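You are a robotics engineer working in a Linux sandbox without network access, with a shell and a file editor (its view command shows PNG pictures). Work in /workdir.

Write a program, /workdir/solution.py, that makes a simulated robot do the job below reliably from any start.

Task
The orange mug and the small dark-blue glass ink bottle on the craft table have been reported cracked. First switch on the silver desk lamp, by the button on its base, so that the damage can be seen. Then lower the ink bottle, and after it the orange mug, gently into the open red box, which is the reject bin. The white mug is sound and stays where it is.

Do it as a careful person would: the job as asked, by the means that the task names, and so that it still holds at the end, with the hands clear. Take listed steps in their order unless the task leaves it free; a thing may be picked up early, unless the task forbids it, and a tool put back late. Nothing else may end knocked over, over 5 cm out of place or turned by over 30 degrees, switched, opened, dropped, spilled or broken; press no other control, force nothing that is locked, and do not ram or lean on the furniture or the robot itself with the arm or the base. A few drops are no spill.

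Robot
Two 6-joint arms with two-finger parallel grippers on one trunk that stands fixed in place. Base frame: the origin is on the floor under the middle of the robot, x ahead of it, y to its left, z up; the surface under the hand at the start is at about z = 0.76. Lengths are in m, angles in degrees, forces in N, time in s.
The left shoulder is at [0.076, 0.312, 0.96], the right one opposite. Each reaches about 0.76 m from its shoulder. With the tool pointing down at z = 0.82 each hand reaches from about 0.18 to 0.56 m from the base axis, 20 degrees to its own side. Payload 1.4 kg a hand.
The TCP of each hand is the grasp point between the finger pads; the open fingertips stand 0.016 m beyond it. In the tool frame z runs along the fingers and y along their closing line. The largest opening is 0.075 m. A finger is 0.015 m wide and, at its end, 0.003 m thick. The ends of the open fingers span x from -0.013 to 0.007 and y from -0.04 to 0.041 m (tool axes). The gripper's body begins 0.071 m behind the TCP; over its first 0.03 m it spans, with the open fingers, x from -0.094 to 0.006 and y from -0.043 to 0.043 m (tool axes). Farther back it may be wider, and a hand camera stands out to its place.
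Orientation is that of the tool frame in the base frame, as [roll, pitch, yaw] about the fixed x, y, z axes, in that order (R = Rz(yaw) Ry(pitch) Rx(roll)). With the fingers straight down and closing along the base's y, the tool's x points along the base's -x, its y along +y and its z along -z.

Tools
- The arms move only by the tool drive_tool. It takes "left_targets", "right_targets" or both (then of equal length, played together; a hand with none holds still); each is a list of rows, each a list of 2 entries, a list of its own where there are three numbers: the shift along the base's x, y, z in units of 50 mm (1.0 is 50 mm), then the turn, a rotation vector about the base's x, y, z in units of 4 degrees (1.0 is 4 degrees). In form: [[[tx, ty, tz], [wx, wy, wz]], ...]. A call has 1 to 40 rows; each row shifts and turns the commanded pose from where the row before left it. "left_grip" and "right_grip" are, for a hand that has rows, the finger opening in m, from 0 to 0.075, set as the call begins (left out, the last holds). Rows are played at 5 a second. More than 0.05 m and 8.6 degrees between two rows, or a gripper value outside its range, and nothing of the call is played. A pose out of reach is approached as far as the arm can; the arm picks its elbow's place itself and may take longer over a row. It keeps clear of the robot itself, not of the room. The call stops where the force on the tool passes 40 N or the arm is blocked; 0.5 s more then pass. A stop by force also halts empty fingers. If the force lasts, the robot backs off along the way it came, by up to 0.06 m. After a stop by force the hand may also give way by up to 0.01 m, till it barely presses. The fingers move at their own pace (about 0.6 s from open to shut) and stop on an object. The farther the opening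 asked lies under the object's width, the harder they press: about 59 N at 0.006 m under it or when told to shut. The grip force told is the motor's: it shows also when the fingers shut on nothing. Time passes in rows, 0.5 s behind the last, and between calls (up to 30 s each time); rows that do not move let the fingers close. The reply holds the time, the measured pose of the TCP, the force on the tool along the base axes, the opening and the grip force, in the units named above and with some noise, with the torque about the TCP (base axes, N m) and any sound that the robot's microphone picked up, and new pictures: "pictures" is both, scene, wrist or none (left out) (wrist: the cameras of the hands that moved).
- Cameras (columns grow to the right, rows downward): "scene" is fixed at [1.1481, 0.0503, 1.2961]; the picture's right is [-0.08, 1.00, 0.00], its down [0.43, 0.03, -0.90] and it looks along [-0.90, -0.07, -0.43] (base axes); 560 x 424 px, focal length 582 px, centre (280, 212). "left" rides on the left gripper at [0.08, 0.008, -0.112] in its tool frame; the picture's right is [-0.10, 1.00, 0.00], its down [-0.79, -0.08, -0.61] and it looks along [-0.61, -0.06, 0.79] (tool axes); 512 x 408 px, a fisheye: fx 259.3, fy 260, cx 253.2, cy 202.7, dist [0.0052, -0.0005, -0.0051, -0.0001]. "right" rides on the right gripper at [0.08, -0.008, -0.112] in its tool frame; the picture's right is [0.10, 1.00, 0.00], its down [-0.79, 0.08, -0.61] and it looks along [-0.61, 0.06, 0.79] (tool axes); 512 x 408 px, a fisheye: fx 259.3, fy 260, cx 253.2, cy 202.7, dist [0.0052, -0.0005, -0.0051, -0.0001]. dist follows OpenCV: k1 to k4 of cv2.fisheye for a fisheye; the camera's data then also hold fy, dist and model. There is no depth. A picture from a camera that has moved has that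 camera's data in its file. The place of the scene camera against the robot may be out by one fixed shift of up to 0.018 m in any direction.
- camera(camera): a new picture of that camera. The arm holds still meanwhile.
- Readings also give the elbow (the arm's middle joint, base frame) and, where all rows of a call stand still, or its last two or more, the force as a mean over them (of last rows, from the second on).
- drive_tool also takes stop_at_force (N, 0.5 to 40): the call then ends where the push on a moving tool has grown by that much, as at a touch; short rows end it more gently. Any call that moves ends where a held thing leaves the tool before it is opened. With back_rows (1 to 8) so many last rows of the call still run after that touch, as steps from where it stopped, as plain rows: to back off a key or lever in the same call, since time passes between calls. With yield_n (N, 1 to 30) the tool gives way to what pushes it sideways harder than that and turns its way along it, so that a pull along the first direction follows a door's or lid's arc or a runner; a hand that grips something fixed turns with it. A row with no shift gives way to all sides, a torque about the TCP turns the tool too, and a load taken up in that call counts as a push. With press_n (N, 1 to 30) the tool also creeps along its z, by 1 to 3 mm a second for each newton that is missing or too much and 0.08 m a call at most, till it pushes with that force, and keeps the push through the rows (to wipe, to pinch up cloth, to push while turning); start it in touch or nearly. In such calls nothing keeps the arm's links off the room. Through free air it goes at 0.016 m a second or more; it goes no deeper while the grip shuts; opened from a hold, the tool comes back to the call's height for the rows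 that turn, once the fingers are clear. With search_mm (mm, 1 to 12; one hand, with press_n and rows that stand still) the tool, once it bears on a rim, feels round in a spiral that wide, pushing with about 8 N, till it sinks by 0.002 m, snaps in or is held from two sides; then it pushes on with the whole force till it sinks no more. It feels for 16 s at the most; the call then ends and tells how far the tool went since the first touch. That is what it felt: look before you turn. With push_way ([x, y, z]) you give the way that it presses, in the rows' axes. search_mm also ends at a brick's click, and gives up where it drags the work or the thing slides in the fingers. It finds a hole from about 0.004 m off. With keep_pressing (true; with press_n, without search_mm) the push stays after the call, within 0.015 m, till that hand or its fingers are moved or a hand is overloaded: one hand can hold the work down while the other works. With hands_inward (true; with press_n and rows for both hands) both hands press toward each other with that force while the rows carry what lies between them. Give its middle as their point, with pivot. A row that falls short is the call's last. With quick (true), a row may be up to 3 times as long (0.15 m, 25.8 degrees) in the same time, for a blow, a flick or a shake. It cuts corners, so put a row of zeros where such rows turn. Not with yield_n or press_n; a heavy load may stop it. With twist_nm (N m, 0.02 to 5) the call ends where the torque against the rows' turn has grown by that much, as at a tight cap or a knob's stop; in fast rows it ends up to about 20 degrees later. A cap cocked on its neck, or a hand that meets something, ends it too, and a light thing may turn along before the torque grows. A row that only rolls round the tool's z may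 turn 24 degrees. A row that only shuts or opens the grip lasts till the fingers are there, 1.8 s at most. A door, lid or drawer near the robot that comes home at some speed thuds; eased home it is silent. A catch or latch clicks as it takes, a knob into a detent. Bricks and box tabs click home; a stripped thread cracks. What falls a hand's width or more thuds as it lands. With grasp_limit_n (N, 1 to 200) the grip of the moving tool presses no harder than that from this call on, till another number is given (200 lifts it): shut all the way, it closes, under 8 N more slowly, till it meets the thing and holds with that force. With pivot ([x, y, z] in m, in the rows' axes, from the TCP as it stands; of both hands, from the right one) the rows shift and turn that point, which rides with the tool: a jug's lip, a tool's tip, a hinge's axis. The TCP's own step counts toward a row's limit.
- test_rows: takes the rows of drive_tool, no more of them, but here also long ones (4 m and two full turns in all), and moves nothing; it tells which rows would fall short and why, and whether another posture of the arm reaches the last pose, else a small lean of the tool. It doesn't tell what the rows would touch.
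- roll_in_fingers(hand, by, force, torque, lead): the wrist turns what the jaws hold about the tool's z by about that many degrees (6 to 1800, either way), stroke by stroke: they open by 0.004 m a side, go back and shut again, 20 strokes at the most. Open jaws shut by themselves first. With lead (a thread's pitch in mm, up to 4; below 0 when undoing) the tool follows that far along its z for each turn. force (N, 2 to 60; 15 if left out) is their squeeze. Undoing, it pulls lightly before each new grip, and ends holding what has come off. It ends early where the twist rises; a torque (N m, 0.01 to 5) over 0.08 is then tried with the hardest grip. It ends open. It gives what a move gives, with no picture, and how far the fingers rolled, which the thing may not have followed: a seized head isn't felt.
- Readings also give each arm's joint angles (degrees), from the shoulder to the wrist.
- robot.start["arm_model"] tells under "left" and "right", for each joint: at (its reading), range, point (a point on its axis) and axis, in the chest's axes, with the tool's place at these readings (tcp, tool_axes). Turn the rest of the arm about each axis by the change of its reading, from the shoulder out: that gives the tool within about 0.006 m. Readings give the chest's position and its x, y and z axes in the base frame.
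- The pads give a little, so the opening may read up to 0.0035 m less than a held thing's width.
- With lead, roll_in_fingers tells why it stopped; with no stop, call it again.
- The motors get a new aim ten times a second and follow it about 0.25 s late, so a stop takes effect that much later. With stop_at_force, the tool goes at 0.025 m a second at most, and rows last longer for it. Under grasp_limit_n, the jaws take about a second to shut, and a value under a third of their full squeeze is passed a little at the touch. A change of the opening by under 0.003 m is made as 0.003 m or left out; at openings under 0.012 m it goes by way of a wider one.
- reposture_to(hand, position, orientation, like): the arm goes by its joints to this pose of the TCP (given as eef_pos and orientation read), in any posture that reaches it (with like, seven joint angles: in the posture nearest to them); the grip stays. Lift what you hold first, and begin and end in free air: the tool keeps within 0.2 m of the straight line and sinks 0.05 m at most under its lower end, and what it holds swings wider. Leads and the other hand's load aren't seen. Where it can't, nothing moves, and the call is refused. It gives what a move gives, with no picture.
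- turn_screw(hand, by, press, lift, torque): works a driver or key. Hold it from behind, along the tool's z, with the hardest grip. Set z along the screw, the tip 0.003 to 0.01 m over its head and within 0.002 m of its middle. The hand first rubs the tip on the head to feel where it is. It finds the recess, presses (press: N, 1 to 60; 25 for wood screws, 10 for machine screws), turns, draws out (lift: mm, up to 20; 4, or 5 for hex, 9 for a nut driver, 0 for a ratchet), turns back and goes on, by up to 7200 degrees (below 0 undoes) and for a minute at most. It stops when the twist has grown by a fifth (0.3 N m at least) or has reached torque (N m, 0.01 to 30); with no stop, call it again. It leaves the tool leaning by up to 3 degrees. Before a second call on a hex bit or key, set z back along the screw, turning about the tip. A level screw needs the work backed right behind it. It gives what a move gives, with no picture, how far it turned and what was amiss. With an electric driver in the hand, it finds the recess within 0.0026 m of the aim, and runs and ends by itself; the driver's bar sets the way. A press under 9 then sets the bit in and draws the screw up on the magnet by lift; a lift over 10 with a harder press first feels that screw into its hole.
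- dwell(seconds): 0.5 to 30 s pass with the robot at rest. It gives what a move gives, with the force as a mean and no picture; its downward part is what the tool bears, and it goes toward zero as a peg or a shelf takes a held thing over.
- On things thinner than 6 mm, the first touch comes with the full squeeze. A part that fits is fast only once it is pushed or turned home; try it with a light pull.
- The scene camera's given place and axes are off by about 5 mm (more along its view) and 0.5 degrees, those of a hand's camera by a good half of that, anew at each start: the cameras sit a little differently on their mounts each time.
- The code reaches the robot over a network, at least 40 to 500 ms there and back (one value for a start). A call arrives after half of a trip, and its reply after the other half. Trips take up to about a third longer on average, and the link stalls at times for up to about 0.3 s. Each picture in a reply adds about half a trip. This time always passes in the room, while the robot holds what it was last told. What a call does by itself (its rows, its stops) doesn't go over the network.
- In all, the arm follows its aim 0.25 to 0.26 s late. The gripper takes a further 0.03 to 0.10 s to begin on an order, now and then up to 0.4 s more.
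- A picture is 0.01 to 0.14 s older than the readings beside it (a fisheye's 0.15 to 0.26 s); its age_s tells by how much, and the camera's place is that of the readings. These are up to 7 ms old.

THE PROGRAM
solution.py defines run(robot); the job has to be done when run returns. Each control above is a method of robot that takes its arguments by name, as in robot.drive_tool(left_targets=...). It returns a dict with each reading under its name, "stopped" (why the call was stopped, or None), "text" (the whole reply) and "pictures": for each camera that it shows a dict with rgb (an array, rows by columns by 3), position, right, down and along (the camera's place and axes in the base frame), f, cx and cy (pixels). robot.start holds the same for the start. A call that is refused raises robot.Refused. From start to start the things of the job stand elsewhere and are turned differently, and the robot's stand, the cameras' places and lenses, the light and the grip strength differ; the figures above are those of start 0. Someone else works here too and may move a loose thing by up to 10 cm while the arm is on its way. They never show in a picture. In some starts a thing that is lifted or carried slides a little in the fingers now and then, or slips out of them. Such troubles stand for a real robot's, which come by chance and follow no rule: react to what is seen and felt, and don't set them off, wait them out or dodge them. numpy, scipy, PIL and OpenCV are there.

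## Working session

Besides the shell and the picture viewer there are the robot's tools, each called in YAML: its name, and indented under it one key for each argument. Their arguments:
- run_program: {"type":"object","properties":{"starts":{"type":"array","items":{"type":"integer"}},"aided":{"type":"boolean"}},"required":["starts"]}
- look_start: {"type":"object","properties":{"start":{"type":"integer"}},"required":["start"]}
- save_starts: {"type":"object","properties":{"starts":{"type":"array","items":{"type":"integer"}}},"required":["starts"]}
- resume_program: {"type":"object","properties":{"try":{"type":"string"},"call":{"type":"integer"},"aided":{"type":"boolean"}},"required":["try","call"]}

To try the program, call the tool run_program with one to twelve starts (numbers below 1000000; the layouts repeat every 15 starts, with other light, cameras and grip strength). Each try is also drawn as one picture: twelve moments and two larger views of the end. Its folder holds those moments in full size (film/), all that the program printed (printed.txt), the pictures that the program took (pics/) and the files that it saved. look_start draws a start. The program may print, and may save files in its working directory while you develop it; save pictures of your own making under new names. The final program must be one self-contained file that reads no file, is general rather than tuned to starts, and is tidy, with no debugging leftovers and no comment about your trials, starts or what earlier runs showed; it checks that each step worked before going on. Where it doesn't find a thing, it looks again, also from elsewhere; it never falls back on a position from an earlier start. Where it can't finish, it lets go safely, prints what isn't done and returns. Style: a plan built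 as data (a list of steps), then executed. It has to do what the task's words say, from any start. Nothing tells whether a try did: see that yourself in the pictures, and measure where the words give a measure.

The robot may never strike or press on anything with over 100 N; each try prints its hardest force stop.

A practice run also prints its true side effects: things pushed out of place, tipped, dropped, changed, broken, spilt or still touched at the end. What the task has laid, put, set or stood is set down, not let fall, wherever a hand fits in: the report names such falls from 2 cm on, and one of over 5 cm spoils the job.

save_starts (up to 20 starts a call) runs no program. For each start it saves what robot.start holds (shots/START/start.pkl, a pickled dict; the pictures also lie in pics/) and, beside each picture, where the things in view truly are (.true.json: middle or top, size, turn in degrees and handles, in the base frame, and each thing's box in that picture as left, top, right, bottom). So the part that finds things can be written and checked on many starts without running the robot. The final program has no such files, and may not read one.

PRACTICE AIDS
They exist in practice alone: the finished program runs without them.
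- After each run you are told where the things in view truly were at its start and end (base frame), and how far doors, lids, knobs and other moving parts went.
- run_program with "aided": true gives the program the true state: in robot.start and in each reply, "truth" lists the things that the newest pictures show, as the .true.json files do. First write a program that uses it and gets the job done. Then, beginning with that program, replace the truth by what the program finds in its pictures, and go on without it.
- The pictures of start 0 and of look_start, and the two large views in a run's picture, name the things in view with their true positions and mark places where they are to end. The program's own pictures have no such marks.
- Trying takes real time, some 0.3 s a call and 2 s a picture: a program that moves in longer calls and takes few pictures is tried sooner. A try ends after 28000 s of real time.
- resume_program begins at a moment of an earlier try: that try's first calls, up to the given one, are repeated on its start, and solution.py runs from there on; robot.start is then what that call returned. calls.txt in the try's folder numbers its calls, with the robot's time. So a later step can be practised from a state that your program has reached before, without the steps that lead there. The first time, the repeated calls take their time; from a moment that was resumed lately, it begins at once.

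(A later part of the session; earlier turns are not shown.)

run_program:
  starts: [345,346,347,348,349,350,351,352,354,355,356,357]
  aided: true

```text
start 345: the program ran to its end; ended at 419 s after 223 calls; force stops 0; side effects: none; picture: runs/034_start345/film.png
truly, at the start (base frame, m): desk lamp switch middle [0.453, 0.227, 0.782], slid to -0.0 (shut 0.0, open 0.002); blue ink bottle middle [0.42, 0.06, 0.794], turned -90.0 degrees; open gift box middle [0.466, -0.138, 0.8], turned 173.0 degrees; gift mug middle [0.523, 0.052, 0.805], turned -167.0 degrees; lid middle [0.42, 0.06, 0.823], turned -90.0 degrees; desk lamp middle [0.5, 0.299, 0.988], turned -180.0 degrees; transfer mug middle [0.499, -0.34, 0.805], turned 0.0 degrees; glue stick middle [0.66, 0.08, 0.808], turned -90.0 degrees
truly, at the end (base frame, m): desk lamp switch middle [0.453, 0.227, 0.782], slid to -0.0 (shut 0.0, open 0.002); blue ink bottle middle [0.445, -0.129, 0.789], turned 106.0 degrees; open gift box middle [0.47, -0.165, 0.8], turned -180.0 degrees; gift mug middle [0.449, -0.207, 0.809], turned -147.0 degrees; desk lamp middle [0.5, 0.299, 0.988], turned -180.0 degrees; lid middle [0.418, -0.139, 0.789], turned 106.0 degrees; transfer mug middle [0.499, -0.34, 0.805], turned 0.0 degrees
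truly, parts that move: desk lamp switch slides from 0 (shut) to 2 (open) mm: -0 at the start, -0 to 1 on the way, -0 at the end
Trouble (lower the ink bottle into the red box): the bottle slipped out of the fingers
Trouble (lower the ink bottle into the red box): the bottle is not where it was
Trouble (lower the ink bottle into the red box): the bottle is not where it was
Trouble (lower the ink bottle into the red box): the bottle is not where it was
Trouble (lower the ink bottle into the red box): the bottle is not where it was
Trouble (lower the ink bottle into the red box): the bottle is not where it was
Trouble (lower the ink bottle into the red box): the hand does not come to rest over the box

start 346: the program ran to its end; ended at 184 s after 113 calls; force stops 0; side effects: none; picture: runs/034_start346/film.png
truly, at the start (base frame, m): desk lamp switch middle [0.402, 0.179, 0.782], slid to -0.0 (shut 0.0, open 0.002); blue ink bottle middle [0.37, 0.01, 0.794], turned -90.0 degrees; open gift box middle [0.432, -0.226, 0.8], turned 176.0 degrees; gift mug middle [0.509, 0.03, 0.805], turned 0.0 degrees; lid middle [0.37, 0.01, 0.823], turned -90.0 degrees; desk lamp middle [0.45, 0.25, 0.988], turned 179.0 degrees; transfer mug middle [0.449, -0.39, 0.805], turned 0.0 degrees; marker pen middle [0.59, -0.09, 0.769], turned -82.0 degrees; glue stick middle [0.61, 0.03, 0.808], turned -90.0 degrees
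truly, at the end (base frame, m): desk lamp switch middle [0.409, 0.171, 0.782], slid to -0.0 (shut 0.0, open 0.002); blue ink bottle middle [0.424, -0.19, 0.789], turned -84.0 degrees; open gift box middle [0.432, -0.226, 0.8], turned 176.0 degrees; gift mug middle [0.438, -0.246, 0.809], turned 46.0 degrees; desk lamp middle [0.447, 0.248, 0.988], turned -173.0 degrees; lid middle [0.453, -0.188, 0.789], turned -84.0 degrees; transfer mug middle [0.449, -0.39, 0.805], turned 0.0 degrees; invitation box middle [0.65, 0.37, 0.766], turned -91.0 degrees
truly, parts that move: desk lamp switch slides from 0 (shut) to 2 (open) mm: -0 at the start, -0 to 1.6 on the way, -0 at the end
Trouble (lower the ink bottle into the red box): the bottle slipped out of the fingers

start 347: the program ran to its end; ended at 247 s after 113 calls; force stops 0; side effects: none; picture: runs/034_start347/film.png
truly, at the start (base frame, m): desk lamp switch middle [0.353, 0.127, 0.782], slid to -0.0 (shut 0.0, open 0.002); blue ink bottle middle [0.32, -0.04, 0.794], turned -90.0 degrees; open gift box middle [0.314, -0.239, 0.8], turned -53.0 degrees; gift mug middle [0.459, -0.02, 0.805], turned 0.0 degrees; lid middle [0.32, -0.04, 0.823], turned -90.0 degrees; transfer mug middle [0.399, -0.44, 0.805], turned 0.0 degrees; marker pen middle [0.54, -0.14, 0.769], turned -82.0 degrees; desk lamp middle [0.4, 0.199, 0.988], turned 180.0 degrees; roll of washi tape middle [0.55, -0.28, 0.767], turned -90.0 degrees; glue stick middle [0.56, -0.02, 0.808], turned -90.0 degrees; pencil middle [0.585, -0.14, 0.764], turned -95.0 degrees; roll of washi tape middle [0.55, -0.38, 0.767], turned -90.0 degrees; roll of washi tape middle [0.58, -0.33, 0.767], turned -90.0 degrees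; pulp coaster middle [0.57, 0.5, 0.761], turned -90.0 degrees
truly, at the end (base frame, m): desk lamp switch middle [0.353, 0.127, 0.782], slid to -0.0 (shut 0.0, open 0.002); blue ink bottle middle [0.294, -0.212, 0.789], turned -29.0 degrees; open gift box middle [0.318, -0.239, 0.8], turned -53.0 degrees; gift mug middle [0.37, -0.243, 0.809], turned -2.0 degrees; lid middle [0.31, -0.188, 0.789], turned -29.0 degrees; desk lamp middle [0.4, 0.199, 0.988], turned 180.0 degrees; transfer mug middle [0.399, -0.44, 0.805], turned 0.0 degrees; pulp coaster middle [0.57, 0.5, 0.761], turned -90.0 degrees; invitation box middle [0.6, 0.32, 0.766], turned -91.0 degrees; marker pen middle [0.54, -0.14, 0.769], turned -82.0 degrees; roll of washi tape middle [0.55, -0.28, 0.767], turned -90.0 degrees; glue stick middle [0.56, -0.02, 0.808], turned -90.0 degrees
truly, parts that move: desk lamp switch slides from 0 (shut) to 2 (open) mm: -0 at the start, -0 to 2 on the way, -0 at the end
Trouble (lower the ink bottle into the red box): the bottle slipped out of the fingers

start 348: the program ran to its end; ended at 462 s after 256 calls; force stops 0; side effects: ink bottle was dropped, not set down; picture: runs/034_start348/film.png
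truly, at the start (base frame, m): desk lamp switch middle [0.403, 0.227, 0.782], slid to -0.0 (shut 0.0, open 0.002); blue ink bottle middle [0.37, 0.06, 0.794], turned -90.0 degrees; open gift box middle [0.354, -0.178, 0.8], turned -7.0 degrees; gift mug middle [0.488, 0.023, 0.805], turned 89.0 degrees; transfer mug middle [0.449, -0.34, 0.805], turned 0.0 degrees; roll of washi tape middle [0.6, -0.28, 0.767], turned -90.0 degrees; roll of washi tape middle [0.6, -0.18, 0.767], turned -90.0 degrees; roll of washi tape middle [0.63, -0.23, 0.767], turned -90.0 degrees; memo pad middle [0.64, -0.4, 0.764], turned -91.0 degrees; desk lamp middle [0.45, 0.299, 0.988], turned -180.0 degrees; marker pen middle [0.59, -0.04, 0.769], turned -82.0 degrees; memo pad middle [0.65, -0.51, 0.764], turned -94.0 degrees; lid middle [0.37, 0.06, 0.823], turned -90.0 degrees; pencil middle [0.635, -0.04, 0.764], turned -95.0 degrees; wooden gift tag middle [0.78, -0.3, 0.762], turned -94.0 degrees; wooden gift tag middle [0.78, -0.23, 0.762], turned -88.0 degrees
truly, at the end (base frame, m): desk lamp switch middle [0.403, 0.227, 0.782], slid to -0.0 (shut 0.0, open 0.002); blue ink bottle middle [0.32, -0.215, 0.789], turned -107.0 degrees; open gift box middle [0.354, -0.178, 0.8], turned -7.0 degrees; gift mug middle [0.349, -0.141, 0.809], turned 156.0 degrees; desk lamp middle [0.45, 0.299, 0.988], turned -180.0 degrees; lid middle [0.348, -0.224, 0.789], turned -107.0 degrees; transfer mug middle [0.449, -0.34, 0.805], turned 0.0 degrees; invitation box middle [0.65, 0.42, 0.766], turned -91.0 degrees
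truly, parts that move: desk lamp switch slides from 0 (shut) to 2 (open) mm: -0 at the start, -0 to 1.3 on the way, -0 at the end
Trouble (lower the ink bottle into the red box): the bottle slipped out of the fingers
Trouble (lower the ink bottle into the red box): the bottle slipped out of the fingers
Trouble (lower the orange mug into the red box): not seen in the box: the bottle
Trouble (lower the orange mug into the red box): not seen in the box: the bottle
Trouble (lower the orange mug into the red box): not seen in the box: the bottle
Trouble (lower the orange mug into the red box): not seen in the box: the bottle
Trouble (lower the orange mug into the red box): not seen in the box: the bottle
Trouble (lower the orange mug into the red box): not seen in the box: the bottle
Trouble (lower the orange mug into the red box): not seen in the box: the bottle
Trouble (lower the orange mug into the red box): not seen in the box: the bottle
Trouble (lower the orange mug into the red box): not seen in the box: the bottle
Trouble (lower the orange mug into the red box): not seen in the box: the bottle
Trouble (lower the orange mug into the red box): not seen in the box: the bottle
Trouble (lower the orange mug into the red box): not seen in the box: the bottle
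Not done: lower the orange mug into the red box; take the right hand clear

start 349: the program ran to its end; ended at 190 s after 117 calls; force stops 0; side effects: none; picture: runs/034_start349/film.png
truly, at the start (base frame, m): desk lamp switch middle [0.453, 0.227, 0.782], slid to -0.0 (shut 0.0, open 0.002); blue ink bottle middle [0.42, 0.06, 0.794], turned -90.0 degrees; open gift box middle [0.455, -0.15, 0.8], turned 43.0 degrees; gift mug middle [0.559, 0.08, 0.805], turned 0.0 degrees; lid middle [0.42, 0.06, 0.823], turned -90.0 degrees; desk lamp middle [0.5, 0.299, 0.988], turned 180.0 degrees; transfer mug middle [0.499, -0.34, 0.805], turned 0.0 degrees; glue stick middle [0.66, 0.08, 0.808], turned -90.0 degrees
truly, at the end (base frame, m): desk lamp switch middle [0.453, 0.227, 0.782], slid to -0.0 (shut 0.0, open 0.002); blue ink bottle middle [0.49, -0.177, 0.789], turned -69.0 degrees; open gift box middle [0.459, -0.144, 0.8], turned 43.0 degrees; gift mug middle [0.481, -0.113, 0.809], turned -18.0 degrees; desk lamp middle [0.5, 0.299, 0.988], turned 180.0 degrees; transfer mug middle [0.499, -0.34, 0.805], turned 0.0 degrees; lid middle [0.517, -0.167, 0.789], turned -69.0 degrees
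truly, parts that move: desk lamp switch slides from 0 (shut) to 2 (open) mm: -0 at the start, -0 to 1 on the way, -0 at the end
Trouble (lower the ink bottle into the red box): the bottle slipped out of the fingers

start 350: the program ran to its end; ended at 210 s after 113 calls; force stops 0; side effects: ink bottle was dropped, not set down; picture: runs/034_start350/film.png
truly, at the start (base frame, m): desk lamp switch middle [0.353, 0.127, 0.782], slid to -0.0 (shut 0.0, open 0.002); blue ink bottle middle [0.32, -0.04, 0.794], turned -90.0 degrees; open gift box middle [0.304, -0.175, 0.8], turned 3.0 degrees; gift mug middle [0.459, -0.02, 0.805], turned 0.0 degrees; lid middle [0.32, -0.04, 0.823], turned -90.0 degrees; marker pen middle [0.54, -0.14, 0.769], turned -82.0 degrees; desk lamp middle [0.4, 0.199, 0.988], turned 180.0 degrees; glue stick middle [0.56, -0.02, 0.808], turned -90.0 degrees; transfer mug middle [0.399, -0.44, 0.805], turned 0.0 degrees; roll of washi tape middle [0.55, -0.28, 0.767], turned -90.0 degrees; pencil middle [0.585, -0.14, 0.764], turned -95.0 degrees; roll of washi tape middle [0.58, -0.33, 0.767], turned -90.0 degrees; roll of washi tape middle [0.55, -0.38, 0.767], turned -90.0 degrees; pulp coaster middle [0.57, 0.5, 0.761], turned -90.0 degrees
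truly, at the end (base frame, m): desk lamp switch middle [0.353, 0.127, 0.782], slid to -0.0 (shut 0.0, open 0.002); blue ink bottle middle [0.33, -0.18, 0.789], turned -5.0 degrees; open gift box middle [0.301, -0.174, 0.8], turned 3.0 degrees; gift mug middle [0.282, -0.135, 0.809], turned 35.0 degrees; lid middle [0.334, -0.15, 0.788], turned -5.0 degrees; desk lamp middle [0.4, 0.199, 0.988], turned 180.0 degrees; transfer mug middle [0.399, -0.44, 0.805], turned 0.0 degrees; pulp coaster middle [0.57, 0.5, 0.761], turned -90.0 degrees; invitation box middle [0.6, 0.32, 0.766], turned -91.0 degrees; marker pen middle [0.54, -0.14, 0.769], turned -82.0 degrees; roll of washi tape middle [0.55, -0.28, 0.767], turned -90.0 degrees; glue stick middle [0.56, -0.02, 0.808], turned -90.0 degrees
truly, parts that move: desk lamp switch slides from 0 (shut) to 2 (open) mm: -0 at the start, -0 to 1.5 on the way, -0 at the end
Trouble (lower the ink bottle into the red box): the bottle slipped out of the fingers

start 351: the program ran to its end; ended at 212 s after 114 calls; force stops 0; side effects: ink bottle was dropped, not set down; picture: runs/034_start351/film.png
truly, at the start (base frame, m): desk lamp switch middle [0.453, 0.127, 0.782], slid to -0.0 (shut 0.0, open 0.002); blue ink bottle middle [0.42, -0.04, 0.794], turned -90.0 degrees; open gift box middle [0.482, -0.229, 0.8], turned 112.0 degrees; gift mug middle [0.559, -0.02, 0.805], turned 0.0 degrees; lid middle [0.42, -0.04, 0.823], turned -90.0 degrees; desk lamp middle [0.5, 0.199, 0.988], turned 180.0 degrees; transfer mug middle [0.499, -0.44, 0.805], turned 0.0 degrees; marker pen middle [0.64, -0.14, 0.769], turned -82.0 degrees
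truly, at the end (base frame, m): desk lamp switch middle [0.455, 0.126, 0.782], slid to -0.0 (shut 0.0, open 0.002); blue ink bottle middle [0.473, -0.259, 0.789], turned -77.0 degrees; open gift box middle [0.483, -0.225, 0.8], turned 112.0 degrees; gift mug middle [0.506, -0.196, 0.809], turned -33.0 degrees; desk lamp middle [0.5, 0.199, 0.988], turned -179.0 degrees; lid middle [0.502, -0.253, 0.789], turned -77.0 degrees; transfer mug middle [0.499, -0.44, 0.805], turned 0.0 degrees
truly, parts that move: desk lamp switch slides from 0 (shut) to 2 (open) mm: -0 at the start, -0 to 1.3 on the way, -0 at the end
Trouble (lower the ink bottle into the red box): the bottle slipped out of the fingers

start 352: the program ran to its end; ended at 176 s after 112 calls; force stops 0; side effects: ink bottle was dropped, not set down; picture: runs/034_start352/film.png
truly, at the start (base frame, m): desk lamp switch middle [0.503, 0.177, 0.782], slid to -0.0 (shut 0.0, open 0.002); blue ink bottle middle [0.47, 0.01, 0.794], turned -90.0 degrees; open gift box middle [0.466, -0.188, 0.8], turned -125.0 degrees; gift mug middle [0.609, 0.03, 0.805], turned 0.0 degrees; lid middle [0.47, 0.01, 0.823], turned -90.0 degrees; desk lamp middle [0.55, 0.249, 0.988], turned 180.0 degrees
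truly, at the end (base frame, m): desk lamp switch middle [0.503, 0.177, 0.782], slid to -0.0 (shut 0.0, open 0.002); blue ink bottle middle [0.499, -0.211, 0.789], turned -65.0 degrees; open gift box middle [0.466, -0.188, 0.8], turned -125.0 degrees; gift mug middle [0.481, -0.146, 0.809], turned -4.0 degrees; desk lamp middle [0.55, 0.249, 0.988], turned -180.0 degrees; lid middle [0.525, -0.199, 0.789], turned -65.0 degrees; transfer mug middle [0.549, -0.39, 0.805], turned 0.0 degrees
truly, parts that move: desk lamp switch slides from 0 (shut) to 2 (open) mm: -0 at the start, -0 to 0.9 on the way, -0 at the end
Trouble (lower the ink bottle into the red box): the bottle slipped out of the fingers

start 354: the program ran to its end; ended at 194 s after 115 calls; force stops 0; side effects: ink bottle was dropped, not set down; picture: runs/034_start354/film.png
truly, at the start (base frame, m): desk lamp switch middle [0.403, 0.177, 0.782], slid to -0.0 (shut 0.0, open 0.002); blue ink bottle middle [0.37, 0.01, 0.794], turned -90.0 degrees; open gift box middle [0.423, -0.184, 0.8], turned -21.0 degrees; gift mug middle [0.509, 0.03, 0.805], turned 0.0 degrees; lid middle [0.37, 0.01, 0.823], turned -90.0 degrees; desk lamp middle [0.45, 0.249, 0.988], turned 180.0 degrees; transfer mug middle [0.449, -0.39, 0.805], turned 0.0 degrees; marker pen middle [0.59, -0.09, 0.769], turned -82.0 degrees; glue stick middle [0.61, 0.03, 0.808], turned -90.0 degrees
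truly, at the end (base frame, m): desk lamp switch middle [0.403, 0.177, 0.782], slid to -0.0 (shut 0.0, open 0.002); blue ink bottle middle [0.419, -0.156, 0.789], turned -90.0 degrees; open gift box middle [0.424, -0.187, 0.8], turned -20.0 degrees; gift mug middle [0.445, -0.213, 0.809], turned 32.0 degrees; desk lamp middle [0.45, 0.249, 0.988], turned 180.0 degrees; lid middle [0.448, -0.156, 0.789], turned -90.0 degrees; transfer mug middle [0.449, -0.39, 0.805], turned 0.0 degrees; invitation box middle [0.65, 0.37, 0.766], turned -91.0 degrees; pulp coaster middle [0.62, 0.55, 0.761], turned -90.0 degrees
truly, parts that move: desk lamp switch slides from 0 (shut) to 2 (open) mm: -0 at the start, -0 to 1.3 on the way, -0 at the end
Trouble (lower the ink bottle into the red box): the bottle slipped out of the fingers

start 355: the program ran to its end; ended at 221 s after 126 calls; force stops 0; side effects: none; picture: runs/034_start355/film.png
truly, at the start (base frame, m): desk lamp switch middle [0.403, 0.227, 0.782], slid to -0.0 (shut 0.0, open 0.002); blue ink bottle middle [0.37, 0.06, 0.794], turned -90.0 degrees; open gift box middle [0.351, -0.155, 0.8], turned -10.0 degrees; gift mug middle [0.509, 0.08, 0.805], turned 0.0 degrees; lid middle [0.37, 0.06, 0.823], turned -90.0 degrees; desk lamp middle [0.45, 0.299, 0.988], turned 180.0 degrees; transfer mug middle [0.449, -0.34, 0.805], turned 0.0 degrees; marker pen middle [0.59, -0.04, 0.769], turned -82.0 degrees; roll of washi tape middle [0.6, -0.18, 0.767], turned -90.0 degrees; glue stick middle [0.61, 0.08, 0.808], turned -90.0 degrees
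truly, at the end (base frame, m): desk lamp switch middle [0.403, 0.227, 0.782], slid to -0.0 (shut 0.0, open 0.002); blue ink bottle middle [0.366, -0.119, 0.789], turned -66.0 degrees; open gift box middle [0.358, -0.157, 0.8], turned -9.0 degrees; gift mug middle [0.382, -0.176, 0.809], turned 46.0 degrees; desk lamp middle [0.45, 0.299, 0.988], turned 180.0 degrees; lid middle [0.394, -0.109, 0.789], turned -66.0 degrees; transfer mug middle [0.449, -0.34, 0.805], turned 0.0 degrees; invitation box middle [0.65, 0.42, 0.766], turned -91.0 degrees
truly, parts that move: desk lamp switch slides from 0 (shut) to 2 (open) mm: -0 at the start, -0 to 1.2 on the way, -0 at the end
Trouble (lower the ink bottle into the red box): the bottle slipped out of the fingers

start 356: the program ran to its end; ended at 228 s after 131 calls; force stops 0; side effects: ink bottle was dropped, not set down; picture: runs/034_start356/film.png
truly, at the start (base frame, m): desk lamp switch middle [0.403, 0.127, 0.782], slid to -0.0 (shut 0.0, open 0.002); blue ink bottle middle [0.37, -0.04, 0.794], turned -90.0 degrees; open gift box middle [0.438, -0.261, 0.8], turned 105.0 degrees; gift mug middle [0.489, -0.059, 0.805], turned -27.0 degrees; desk lamp middle [0.45, 0.199, 0.988], turned 180.0 degrees; lid middle [0.37, -0.04, 0.823], turned -90.0 degrees; invitation box middle [0.635, 0.15, 0.766], turned -93.0 degrees; invitation box middle [0.65, 0.32, 0.766], turned -91.0 degrees; transfer mug middle [0.449, -0.44, 0.805], turned 0.0 degrees; marker pen middle [0.59, -0.14, 0.769], turned -82.0 degrees; glue stick middle [0.61, -0.02, 0.808], turned -90.0 degrees; roll of washi tape middle [0.6, -0.28, 0.767], turned -90.0 degrees; pulp coaster middle [0.62, 0.5,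 0.761], turned -90.0 degrees; pencil middle [0.635, -0.14, 0.764], turned -95.0 degrees
truly, at the end (base frame, m): desk lamp switch middle [0.404, 0.119, 0.782], slid to -0.0 (shut 0.0, open 0.002); blue ink bottle middle [0.475, -0.281, 0.789], turned -3.0 degrees; open gift box middle [0.438, -0.261, 0.8], turned 105.0 degrees; gift mug middle [0.423, -0.228, 0.809], turned 32.0 degrees; desk lamp middle [0.444, 0.195, 0.988], turned -175.0 degrees; lid middle [0.477, -0.252, 0.789], turned -3.0 degrees; transfer mug middle [0.449, -0.44, 0.805], turned 0.0 degrees; pulp coaster middle [0.62, 0.5, 0.761], turned -90.0 degrees
truly, parts that move: desk lamp switch slides from 0 (shut) to 2 (open) mm: -0 at the start, -0 to 0.9 on the way, -0 at the end
Trouble (lower the ink bottle into the red box): the bottle slipped out of the fingers

start 357: the program ran to its end; ended at 338 s after 193 calls; force stops 0; side effects: none; picture: runs/034_start357/film.png
truly, at the start (base frame, m): desk lamp switch middle [0.453, 0.227, 0.782], slid to -0.0 (shut 0.0, open 0.002); blue ink bottle middle [0.42, 0.06, 0.794], turned -90.0 degrees; open gift box middle [0.439, -0.145, 0.8], turned 55.0 degrees; gift mug middle [0.525, 0.028, 0.805], turned -5.0 degrees; transfer mug middle [0.499, -0.34, 0.805], turned 0.0 degrees; roll of washi tape middle [0.65, -0.28, 0.767], turned -90.0 degrees; roll of washi tape middle [0.65, -0.18, 0.767], turned -90.0 degrees; roll of washi tape middle [0.68, -0.23, 0.767], turned -90.0 degrees; memo pad middle [0.69, -0.4, 0.764], turned -91.0 degrees; desk lamp middle [0.5, 0.299, 0.988], turned -180.0 degrees; lid middle [0.42, 0.06, 0.823], turned -90.0 degrees; marker pen middle [0.64, -0.04, 0.769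], turned -82.0 degrees; memo pad middle [0.7, -0.51, 0.764], turned -94.0 degrees; pencil middle [0.685, -0.04, 0.764], turned -95.0 degrees
truly, at the end (base frame, m): desk lamp switch middle [0.464, 0.216, 0.782], slid to -0.0 (shut 0.0, open 0.002); blue ink bottle middle [0.453, -0.19, 0.789], turned -46.0 degrees; open gift box middle [0.439, -0.145, 0.8], turned 55.0 degrees; gift mug middle [0.455, -0.124, 0.809], turned -29.0 degrees; desk lamp middle [0.497, 0.295, 0.988], turned -170.0 degrees; lid middle [0.474, -0.17, 0.789], turned -46.0 degrees; transfer mug middle [0.499, -0.34, 0.805], turned 0.0 degrees
truly, parts that move: desk lamp switch slides from 0 (shut) to 2 (open) mm: -0 at the start, -0 to 1.5 on the way, -0 at the end
Trouble (lower the ink bottle into the red box): the bottle slipped out of the fingers
Trouble (lower the ink bottle into the red box): there is no room for the hand at the bottle
Trouble (lower the ink bottle into the red box): there is no room for the hand at the bottle
Trouble (lower the ink bottle into the red box): there is no room for the hand at the bottle
Trouble (lower the ink bottle into the red box): the bottle has moved
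```

```bash
cd /workdir && for s in 345 346 347 348 349 350 351 352 354 355 356 357; do echo "== $s"; grep -h "SABOTAGE\|TRUE \|thud" runs/034_start$s/log.txt | sed -e 's/box \[[^]]*\] tilt [0-9.]* //' -e 's/mug \[[^]]*\] tilt [0-9.]* //' -e 's/ at \[.*foot/ foot/' -e 's/ at \[.*sag \[[^]]*\]//' | cut -c1-110 | head -5; done
```

```text
== 345
SABOTAGE slack bottle at 0.114
#36 t=52.5 r _rise<lift<_lift   heard: thud
      TRUE before release bottle [ 446. -132.  757.] tilt 89.0
      TRUE after bottle [ 445. -129.  755.] tilt 91.0
      TRUE before release bottle [ 445. -129.  755.] tilt 91.0
== 346
SABOTAGE slack bottle at 0.112
      TRUE before release bottle [ 423. -196.  759.] tilt 85.0
      TRUE after bottle [ 424. -190.  755.] tilt 91.0
      TRUE before release bottle [ 424. -190.  755.] tilt 91.0
      TRUE after bottle [ 424. -190.  755.] tilt 91.0
== 347
SABOTAGE slack bottle at 0.111
#39 t=81.6 r _rise<lift<_lift   heard: thud
      TRUE before release bottle [ 298. -217.  759.] tilt 85.0
      TRUE after bottle [ 294. -212.  755.] tilt 91.0
      TRUE before release bottle [ 294. -212.  755.] tilt 91.0
== 348
SABOTAGE slack bottle at 0.112
#37 t=54.4 r _rise<lift<_lift   heard: thud
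      TRUE before release bottle [ 320. -210.  758.] tilt 86.0
      TRUE after bottle [ 320. -215.  755.] tilt 91.0
      TRUE before release bottle [ 320. -215.  755.] tilt 91.0
== 349
SABOTAGE slack bottle at 0.040
      TRUE before release bottle [ 485. -176.  762.] tilt 84.0
      TRUE after bottle [ 490. -177.  755.] tilt 91.0
      TRUE before release bottle [ 490. -177.  755.] tilt 91.0
      TRUE after bottle [ 490. -177.  755.] tilt 91.0
== 350
SABOTAGE slack bottle at 0.113
#39 t=67.3 r _rise<lift<_lift   heard: thud
      TRUE before release bottle [ 328. -180.  758.] tilt 91.0
      TRUE after bottle [ 330. -180.  755.] tilt 91.0
      TRUE before release bottle [ 330. -180.  755.] tilt 91.0
== 351
SABOTAGE slack bottle at 0.059
      TRUE before release bottle [ 471. -257.  759.] tilt 85.0
      TRUE after bottle [ 473. -259.  755.] tilt 91.0
      TRUE before release bottle [ 473. -259.  755.] tilt 91.0
      TRUE after bottle [ 473. -259.  755.] tilt 91.0
== 352
SABOTAGE slack bottle at 0.111
#36 t=52.5 r _rise<lift<_lift   heard: thud
      TRUE before release bottle [ 494. -207.  759.] tilt 84.0
      TRUE after bottle [ 499. -211.  755.] tilt 91.0
      TRUE before release bottle [ 499. -211.  755.] tilt 91.0
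== 354
SABOTAGE slack bottle at 0.061
      TRUE before release bottle [ 420. -158.  757.] tilt 96.0
      TRUE after bottle [ 419. -156.  755.] tilt 91.0
      TRUE before release bottle [ 419. -156.  755.] tilt 91.0
      TRUE after bottle [ 419. -156.  755.] tilt 91.0
== 355
SABOTAGE slack bottle at 0.112
#38 t=61.2 r _rise<lift<_lift   heard: thud
      TRUE before release bottle [ 366. -122.  759.] tilt 85.0
      TRUE after bottle [ 366. -119.  755.] tilt 91.0
      TRUE before release bottle [ 366. -119.  755.] tilt 91.0
== 356
SABOTAGE slack bottle at 0.112
#40 t=61.8 r _rise<lift<_lift   heard: thud
      TRUE before release bottle [ 476. -277.  756.] tilt 96.0
      TRUE after bottle [ 476. -280.  755.] tilt 91.0
      TRUE before release bottle [ 475. -281.  755.] tilt 91.0
== 357
SABOTAGE slack bottle at 0.041
      TRUE before release bottle [ 452. -189.  759.] tilt 83.0
      TRUE after bottle [ 453. -190.  755.] tilt 91.0
      TRUE before release bottle [ 453. -190.  755.] tilt 91.0
      TRUE after bottle [ 453. -190.  755.] tilt 91.0
```

```bash
cd /workdir && grep -n "LOOK\|Trouble\|SABOT" runs/034_start348/log.txt | sed -n '14,75p' | cut -c1-210
```

```text
62:#46   LOOK r err [-5.3 -1.3  2.6] [ 9. -4. -3.] bottle(4,4,0)TILT91.0LIES[433.  59.  31.] mug(4,5,2) 0.8s
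68:#48   LOOK r err [-5.3 -1.1  2.5] [ 9. -4. -3.] bottle(4,4,-0)TILT91.0LIES[433.  59.  31.] mug(4,5,3) 0.5s
71:#50   LOOK r err [-5.4 -0.5  2. ] [ 6. -2. -2.] bottle(5,4,0)TILT91.0LIES[434.  59.  31.] mug(4,3,3) 0.8s
76:#54   LOOK r err [-5.7 -0.7  2.1] [ 5. -2. -3.] bottle(5,4,-0)TILT91.0LIES[434.  59.  31.] mug(4,3,3) 0.3s
81:Trouble (lower the ink bottle into the red box): the bottle slipped out of the fingers
84:#61   LOOK r err [-5.5 -1.1  2.4] [ 6. -4.  2.] box(5,2,-0) TRULYMOVED bottle [-7. -3.] -3deg 0.1s
86:#63   LOOK r err [-5.4 -1.2  2.4] [10. -6.  1.] bottle(5,4,-0)TILT91.0LIES[427.  56.  28.] box(6,1,0) mug(4,4,3) 0.2s
92:#65   LOOK r err [-5.2 -1.9  2. ] [10. -6. -3.] bottle(5,4,0)TILT91.0LIES[427.  56.  28.] box(6,1,1) mug(4,4,3) 0.7s
98:#67   LOOK r err [-5.2 -1.5  1.9] [10. -6. -2.] bottle(5,3,0)TILT91.0LIES[427.  55.  28.] box(5,2,1) mug(4,4,3) 0.7s
102:#70   LOOK r err [-5.2 -1.2  1.6] [ 7. -3. -2.] bottle(6,3,-0)TILT91.0LIES[428.  55.  28.] mug(4,3,3) 0.8s
107:#74   LOOK r err [-5.3 -0.8  1.6] [ 6. -3. -3.] bottle(6,4,0)TILT91.0LIES[428.  56.  28.] mug(4,3,3) 0.3s
113:#80   LOOK r err [-5.6 -0.8  1.6] [ 9. -4. -5.] HELD bottle [-23. -14.  36.] tilt 98/93.0 in tool [ 50.   0. -36.] mug(4,3,3) 0.1s
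116:#82   LOOK r err [-6.2 -0.   2.3] [ 9. -2.  6.] HELD bottle [-27.  11.  35.] tilt 91/87.0 in tool [ 50.   0. -36.] box(5,1,0) mug(4,3,3) 0.4s
119:#84   LOOK r err [-6.4  0.2  2.2] [ 9. -1.  6.] HELD bottle [-26.  12.  33.] tilt 90/86.0 in tool [ 50.   0. -36.] box(5,1,-0) mug(4,3,3) 0.2s
124:#88   LOOK r err [-6.4  0.2  2.2] [ 9. -1.  6.] 0.1s
133:#97   LOOK r err [-5.8 -0.1  2.6] [ 7. -0.  2.] box(5,2,-0) mug(4,2,3) TRULYMOVED bottle [ 0. -5.] -1deg 0.5s
135:#99   LOOK r err [-5.2 -0.2  2.8] [ 9. -2.  2.] box(4,2,0) mug(4,2,3) 0.5s
137:#101   LOOK r err [-5.4  0.3  2.7] [ 5. -0.  1.] bottle(11,1,0)TILT91.0LIES[ 331. -214.  -17.] box(4,4,-0) mug(4,4,-1) 0.4s
142:#103   LOOK r err [-5.5 -0.4  2.3] [ 9. -0. -4.] box(5,4,0) mug(3,4,-1) 0.1s
146:#106   LOOK r err [-5.7 -0.7  2.3] [ 8.  1. -4.] box(4,4,0) mug(3,3,-1) 0.1s
150:#109   LOOK r err [-5.7 -0.6  2.3] [ 6.  2. -4.] mug(4,3,-1) 0.2s
156:#115   LOOK r err [-5.7 -0.6  2.3] [ 6.  2. -4.] HELD mug [1. 3. 1.] tilt 4/5.0 in tool [28. 34. 73.] 0.1s
159:#117   LOOK r err [-5.2 -1.1  2.6] [ 7.  3. -1.] box(4,4,-0) HELD mug [6. 2. 4.] tilt 3/2.0 in tool [29. 34. 72.] 0.5s
162:#120   LOOK r err [-5.1 -0.5  2.2] [ 3. -3.  1.] bottle(11,2,-0)TILT91.0LIES[ 331. -213.  -17.] box(4,4,-1) HELD mug [1. 6. 3.] tilt 1/2.0 in tool [29. 34. 73.] 0.4s
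165:#123   LOOK r err [-4.7 -1.   2.2] [ 8.  1. -1.] box(4,4,-1) HELD mug [7. 1. 4.] tilt 4/3.0 in tool [29. 34. 72.] 0.5s
169:#126   LOOK r err [-4.6 -1.1  2.1] [ 7.  1. -1.] box(4,3,-1) HELD mug [5. 2. 3.] tilt 1/1.0 in tool [29. 34. 73.] 0.6s
174:#130   LOOK r err [-4.7 -1.   2.1] [ 8.  1. -1.] box(4,3,-1) 1.2s
183:#139   LOOK r err [-4.8 -0.7  1.9] [ 5. -3.  1.] box(4,3,-1) mug(5,4,0) 0.7s
185:#141   LOOK r err [-4.6 -0.7  1.9] [ 8. -3.  1.] box(3,3,-1) mug(6,4,0) 0.6s
187:#143   LOOK r err [-4.6 -0.2  2.1] [ 5. -3.  1.] box(5,3,-1) mug(6,3,0) 0.4s
189:#145   LOOK r err [-4.7 -0.4  1.9] [ 6. -3.  1.] box(5,3,-1) mug(6,3,0) 0.7s
190:Trouble (lower the orange mug into the red box): not seen in the box: the bottle
192:#147   LOOK r err [-4.8 -0.9  1.8] [ 7. -4.  2.] box(4,4,-1) mug(6,3,0) 0.5s
194:#149   LOOK r err [-4.8 -0.9  1.6] [ 5. -2.  1.] box(4,3,-1) mug(6,3,-4) 0.7s
196:#151   LOOK r err [-4.6 -1.   1.5] [ 7. -1.  1.] box(4,3,-1) mug(6,3,0) 0.7s
198:#153   LOOK r err [-4.7 -0.5  1.7] [ 3. -1.  0.] box(5,4,-2) mug(6,3,-4) 0.6s
200:#155   LOOK r err [-4.8 -0.6  1.4] [ 5. -2.  1.] box(5,4,-1) mug(6,3,-4) 0.8s
201:Trouble (lower the orange mug into the red box): not seen in the box: the bottle
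203:#157   LOOK r err [-4.9 -1.   1.3] [ 6. -3.  1.] box(5,4,-1) mug(7,3,-4) 0.4s
205:#159   LOOK r err [-4.8 -1.   1.2] [ 4. -1.  1.] box(5,3,-2) mug(7,3,-4) 0.6s
207:#161   LOOK r err [-4.7 -1.   1.1] [ 7. -1.  1.] box(4,3,-2) mug(6,3,-4) 0.7s
209:#163   LOOK r err [-4.8 -0.5  1.3] [ 3. -1.  1.] box(6,4,-2) mug(7,2,-4) 0.6s
211:#165   LOOK r err [-4.9 -0.6  1. ] [ 5. -1.  1.] box(5,3,-2) mug(7,2,-4) 0.8s
212:Trouble (lower the orange mug into the red box): not seen in the box: the bottle
214:#167   LOOK r err [-4.9 -1.   0.9] [ 6. -2.  1.] box(5,3,-2) mug(7,3,-4) 0.5s
216:#169   LOOK r err [-5.  -1.   0.9] [ 5. -1.  1.] box(5,3,-2) mug(7,3,-4) 0.7s
218:#171   LOOK r err [-4.7 -1.1  0.8] [ 7. -0.  1.] box(5,3,-2) mug(7,3,-4) 0.8s
220:#173   LOOK r err [-4.8 -0.6  0.9] [ 4. -0.  0.] box(6,4,-2) mug(8,2,-4) 0.7s
222:#175   LOOK r err [-4.9 -0.7  0.6] [ 5. -0.  1.] box(6,4,-2) mug(7,2,-4) 0.8s
223:Trouble (lower the orange mug into the red box): not seen in the box: the bottle
225:#177   LOOK r err [-4.9 -1.   0.6] [ 6. -1.  1.] box(6,3,-2) mug(8,3,-4) 0.5s
227:#179   LOOK r err [-5.  -1.   0.6] [ 5. -0.  1.] box(6,3,-2) mug(8,3,-4) 0.8s
229:#181   LOOK r err [-4.9 -1.   0.7] [ 9. -1.  1.] box(6,3,-2) mug(7,3,-4) 0.7s
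231:#183   LOOK r err [-5.  -0.5  0.9] [ 5. -0.  0.] box(7,3,-2) mug(8,2,-4) 0.6s
233:#185   LOOK r err [-5.  -0.6  0.8] [ 6. -0.  1.] box(7,3,-2) mug(8,2,-4) 0.9s
234:Trouble (lower the orange mug into the red box): not seen in the box: the bottle
236:#187   LOOK r err [-5.  -1.   0.7] [ 8. -1.  1.] box(6,3,-2) mug(8,2,-4) 0.5s
238:#189   LOOK r err [-5.  -1.   0.7] [ 6. -0.  1.] box(6,3,-2) mug(8,3,-4) 0.8s
240:#191   LOOK r err [-4.9 -1.   0.7] [ 8. -0.  1.] box(6,3,-2) mug(8,3,-4) 0.7s
242:#193   LOOK r err [-4.9 -0.5  0.9] [ 5. -0.  0.] box(7,4,-2) mug(8,2,-4) 0.6s
244:#195   LOOK r err [-5.  -0.7  0.7] [6. 0. 1.] box(7,3,-2) mug(8,2,-4) 0.9s
245:Trouble (lower the orange mug into the red box): not seen in the box: the bottle
```

```bash
cd /workdir/dev && cat replay.py | head -50; OMP_NUM_THREADS=1 python3 replay.py 034_start348:97,101,139,141,143,145 | cut -c1-200
```

```text
import sys, pickle, glob, copy, os, numpy as np, cv2
sys.path.insert(0, '/workdir/dev')
from clean import *
import clean
class Cam:
    def __init__(s, pic, side): s.p = {'pictures': {side: pic}, 'text': ''}
    def camera(s, camera): return s.p
def load(path):
    d = pickle.load(open(path, 'rb')); run = os.path.dirname(path)
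    files = [f for f in sorted(glob.glob(run + '/pics/*.png')) if not os.path.basename(f).startswith('000_')]
    f = files[d['cam'] - 1]; assert d['arm']['side'] in f, (f, path)
    pic = dict(d['pic'], rgb=cv2.imread(f)[..., ::-1].copy())
    sc = Scene(); fresh = sc.state, sc.spread; sc.__dict__.update(d['scene'])
    if len(sc.state) == 24:
        ix = np.array([k for k in range(28) if k < 12 or k % 4 != 3])
        fresh[0][ix] = sc.state; fresh[1][np.ix_(ix, ix)] = sc.spread; sc.state, sc.spread = fresh
    arm = Arm.__new__(Arm); arm.__dict__.update({a: Pose(*b) if isinstance(b, tuple) and len(b) == 2 else b for a, b in d['arm'].items()})
    arm.robot = Cam(pic, arm.side); arm.__dict__.setdefault('clicks', 0)
    return sc, arm, d
def errors(sc, seen, P, arm):
    out = {}
    for n in sorted(seen):
        if n != arm.held and n in P:
            e = sc.place(n)[:3] - P[n][:3]; per = {"box": np.pi / 2, "bottle": 1e-9}.get(n, 2 * np.pi)
            out[n] = (round(e[0] * 1000), round(e[1] * 1000), round(((e[2] + per / 2) % per - per / 2) / DEG)) + (('LIES', round(sc.place(n)[2] / DEG)) if sc.lies(n) else ())
        else: out[n] = 'held' if n == arm.held else tuple((sc.place(n) * [1000, 1000, 1 / DEG, 1]).round().astype(int).tolist())
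    return out
def overlay(sc, arm, view, reading, seen):
    im = view.rgb.astype(np.uint8)[..., ::-1].copy(); cam = reading.moved(arm.error) @ arm.mount
    for n in SHAPES:
        if n == arm.held: pose = arm.mount.inverse() @ arm.hold
        elif n in sc.known: pose = cam.inverse() @ sc.pose(n)
        else: continue
        for o in view.paint(SHAPES[n], pose)[1]:
            for p in view.project(o)[::2]: cv2.circle(im, tuple(np.round(np.clip(p, -9, 999)).astype(int)), 0, (0, 255, 0) if n in seen else (255, 0, 255), -1)
    m = np.zeros_like(im); m[:] = 200
    for k, c in (('spot', (150, 220, 150)), ('dark', (40, 40, 40)), ('blue', (255, 0, 0)), ('red', (0, 0, 220)), ('orange', (0, 165, 255))):
        if k in view.masks: m[view.masks[k] > 0.5] = c
    m[view.blind] = m[view.blind] // 2 + 100
    return im, m
if __name__ == '__main__':
    tiles = []; masks = '-n' not in sys.argv
    for a in [a for a in sys.argv[1:] if a[0] != '-']:
        r, ks = a.split(':')
        for k in ks.split(','):
            path = glob.glob(f'/workdir/runs/{r}/look{int(k):03d}.pkl')[0]
            sc, arm, d = load(path); sc.may_lie |= {'bottle', 'mug'} if '-l' in sys.argv else set(); seen = sc.look(arm, **d['k']); print(r, k, errors(sc, seen, d['truth'], arm))
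            im, m = overlay(sc, arm, *arm.view(), seen); cv2.putText(im, f'{r} {k}', (5, 400), 0, 0.45, (0, 255, 255))
            tiles += [im, m] if masks else [im]
    cols = 4 if masks else 3
034_start348 97 {'box': (5, 2, 0), 'mug': (4, 2, 3)}
034_start348 101 {'bottle': (11, 1, 0, 'LIES', -17), 'box': (4, 4, 0), 'mug': (4, 4, -1)}
034_start348 139 {'box': (4, 3, -1), 'mug': (5, 4, 0)}
034_start348 141 {'box': (3, 3, -1), 'mug': (6, 4, 0)}
034_start348 143 {'box': (5, 3, -1), 'mug': (6, 3, 0)}
034_start348 145 {'box': (5, 3, -1), 'mug': (6, 3, 0)}
```

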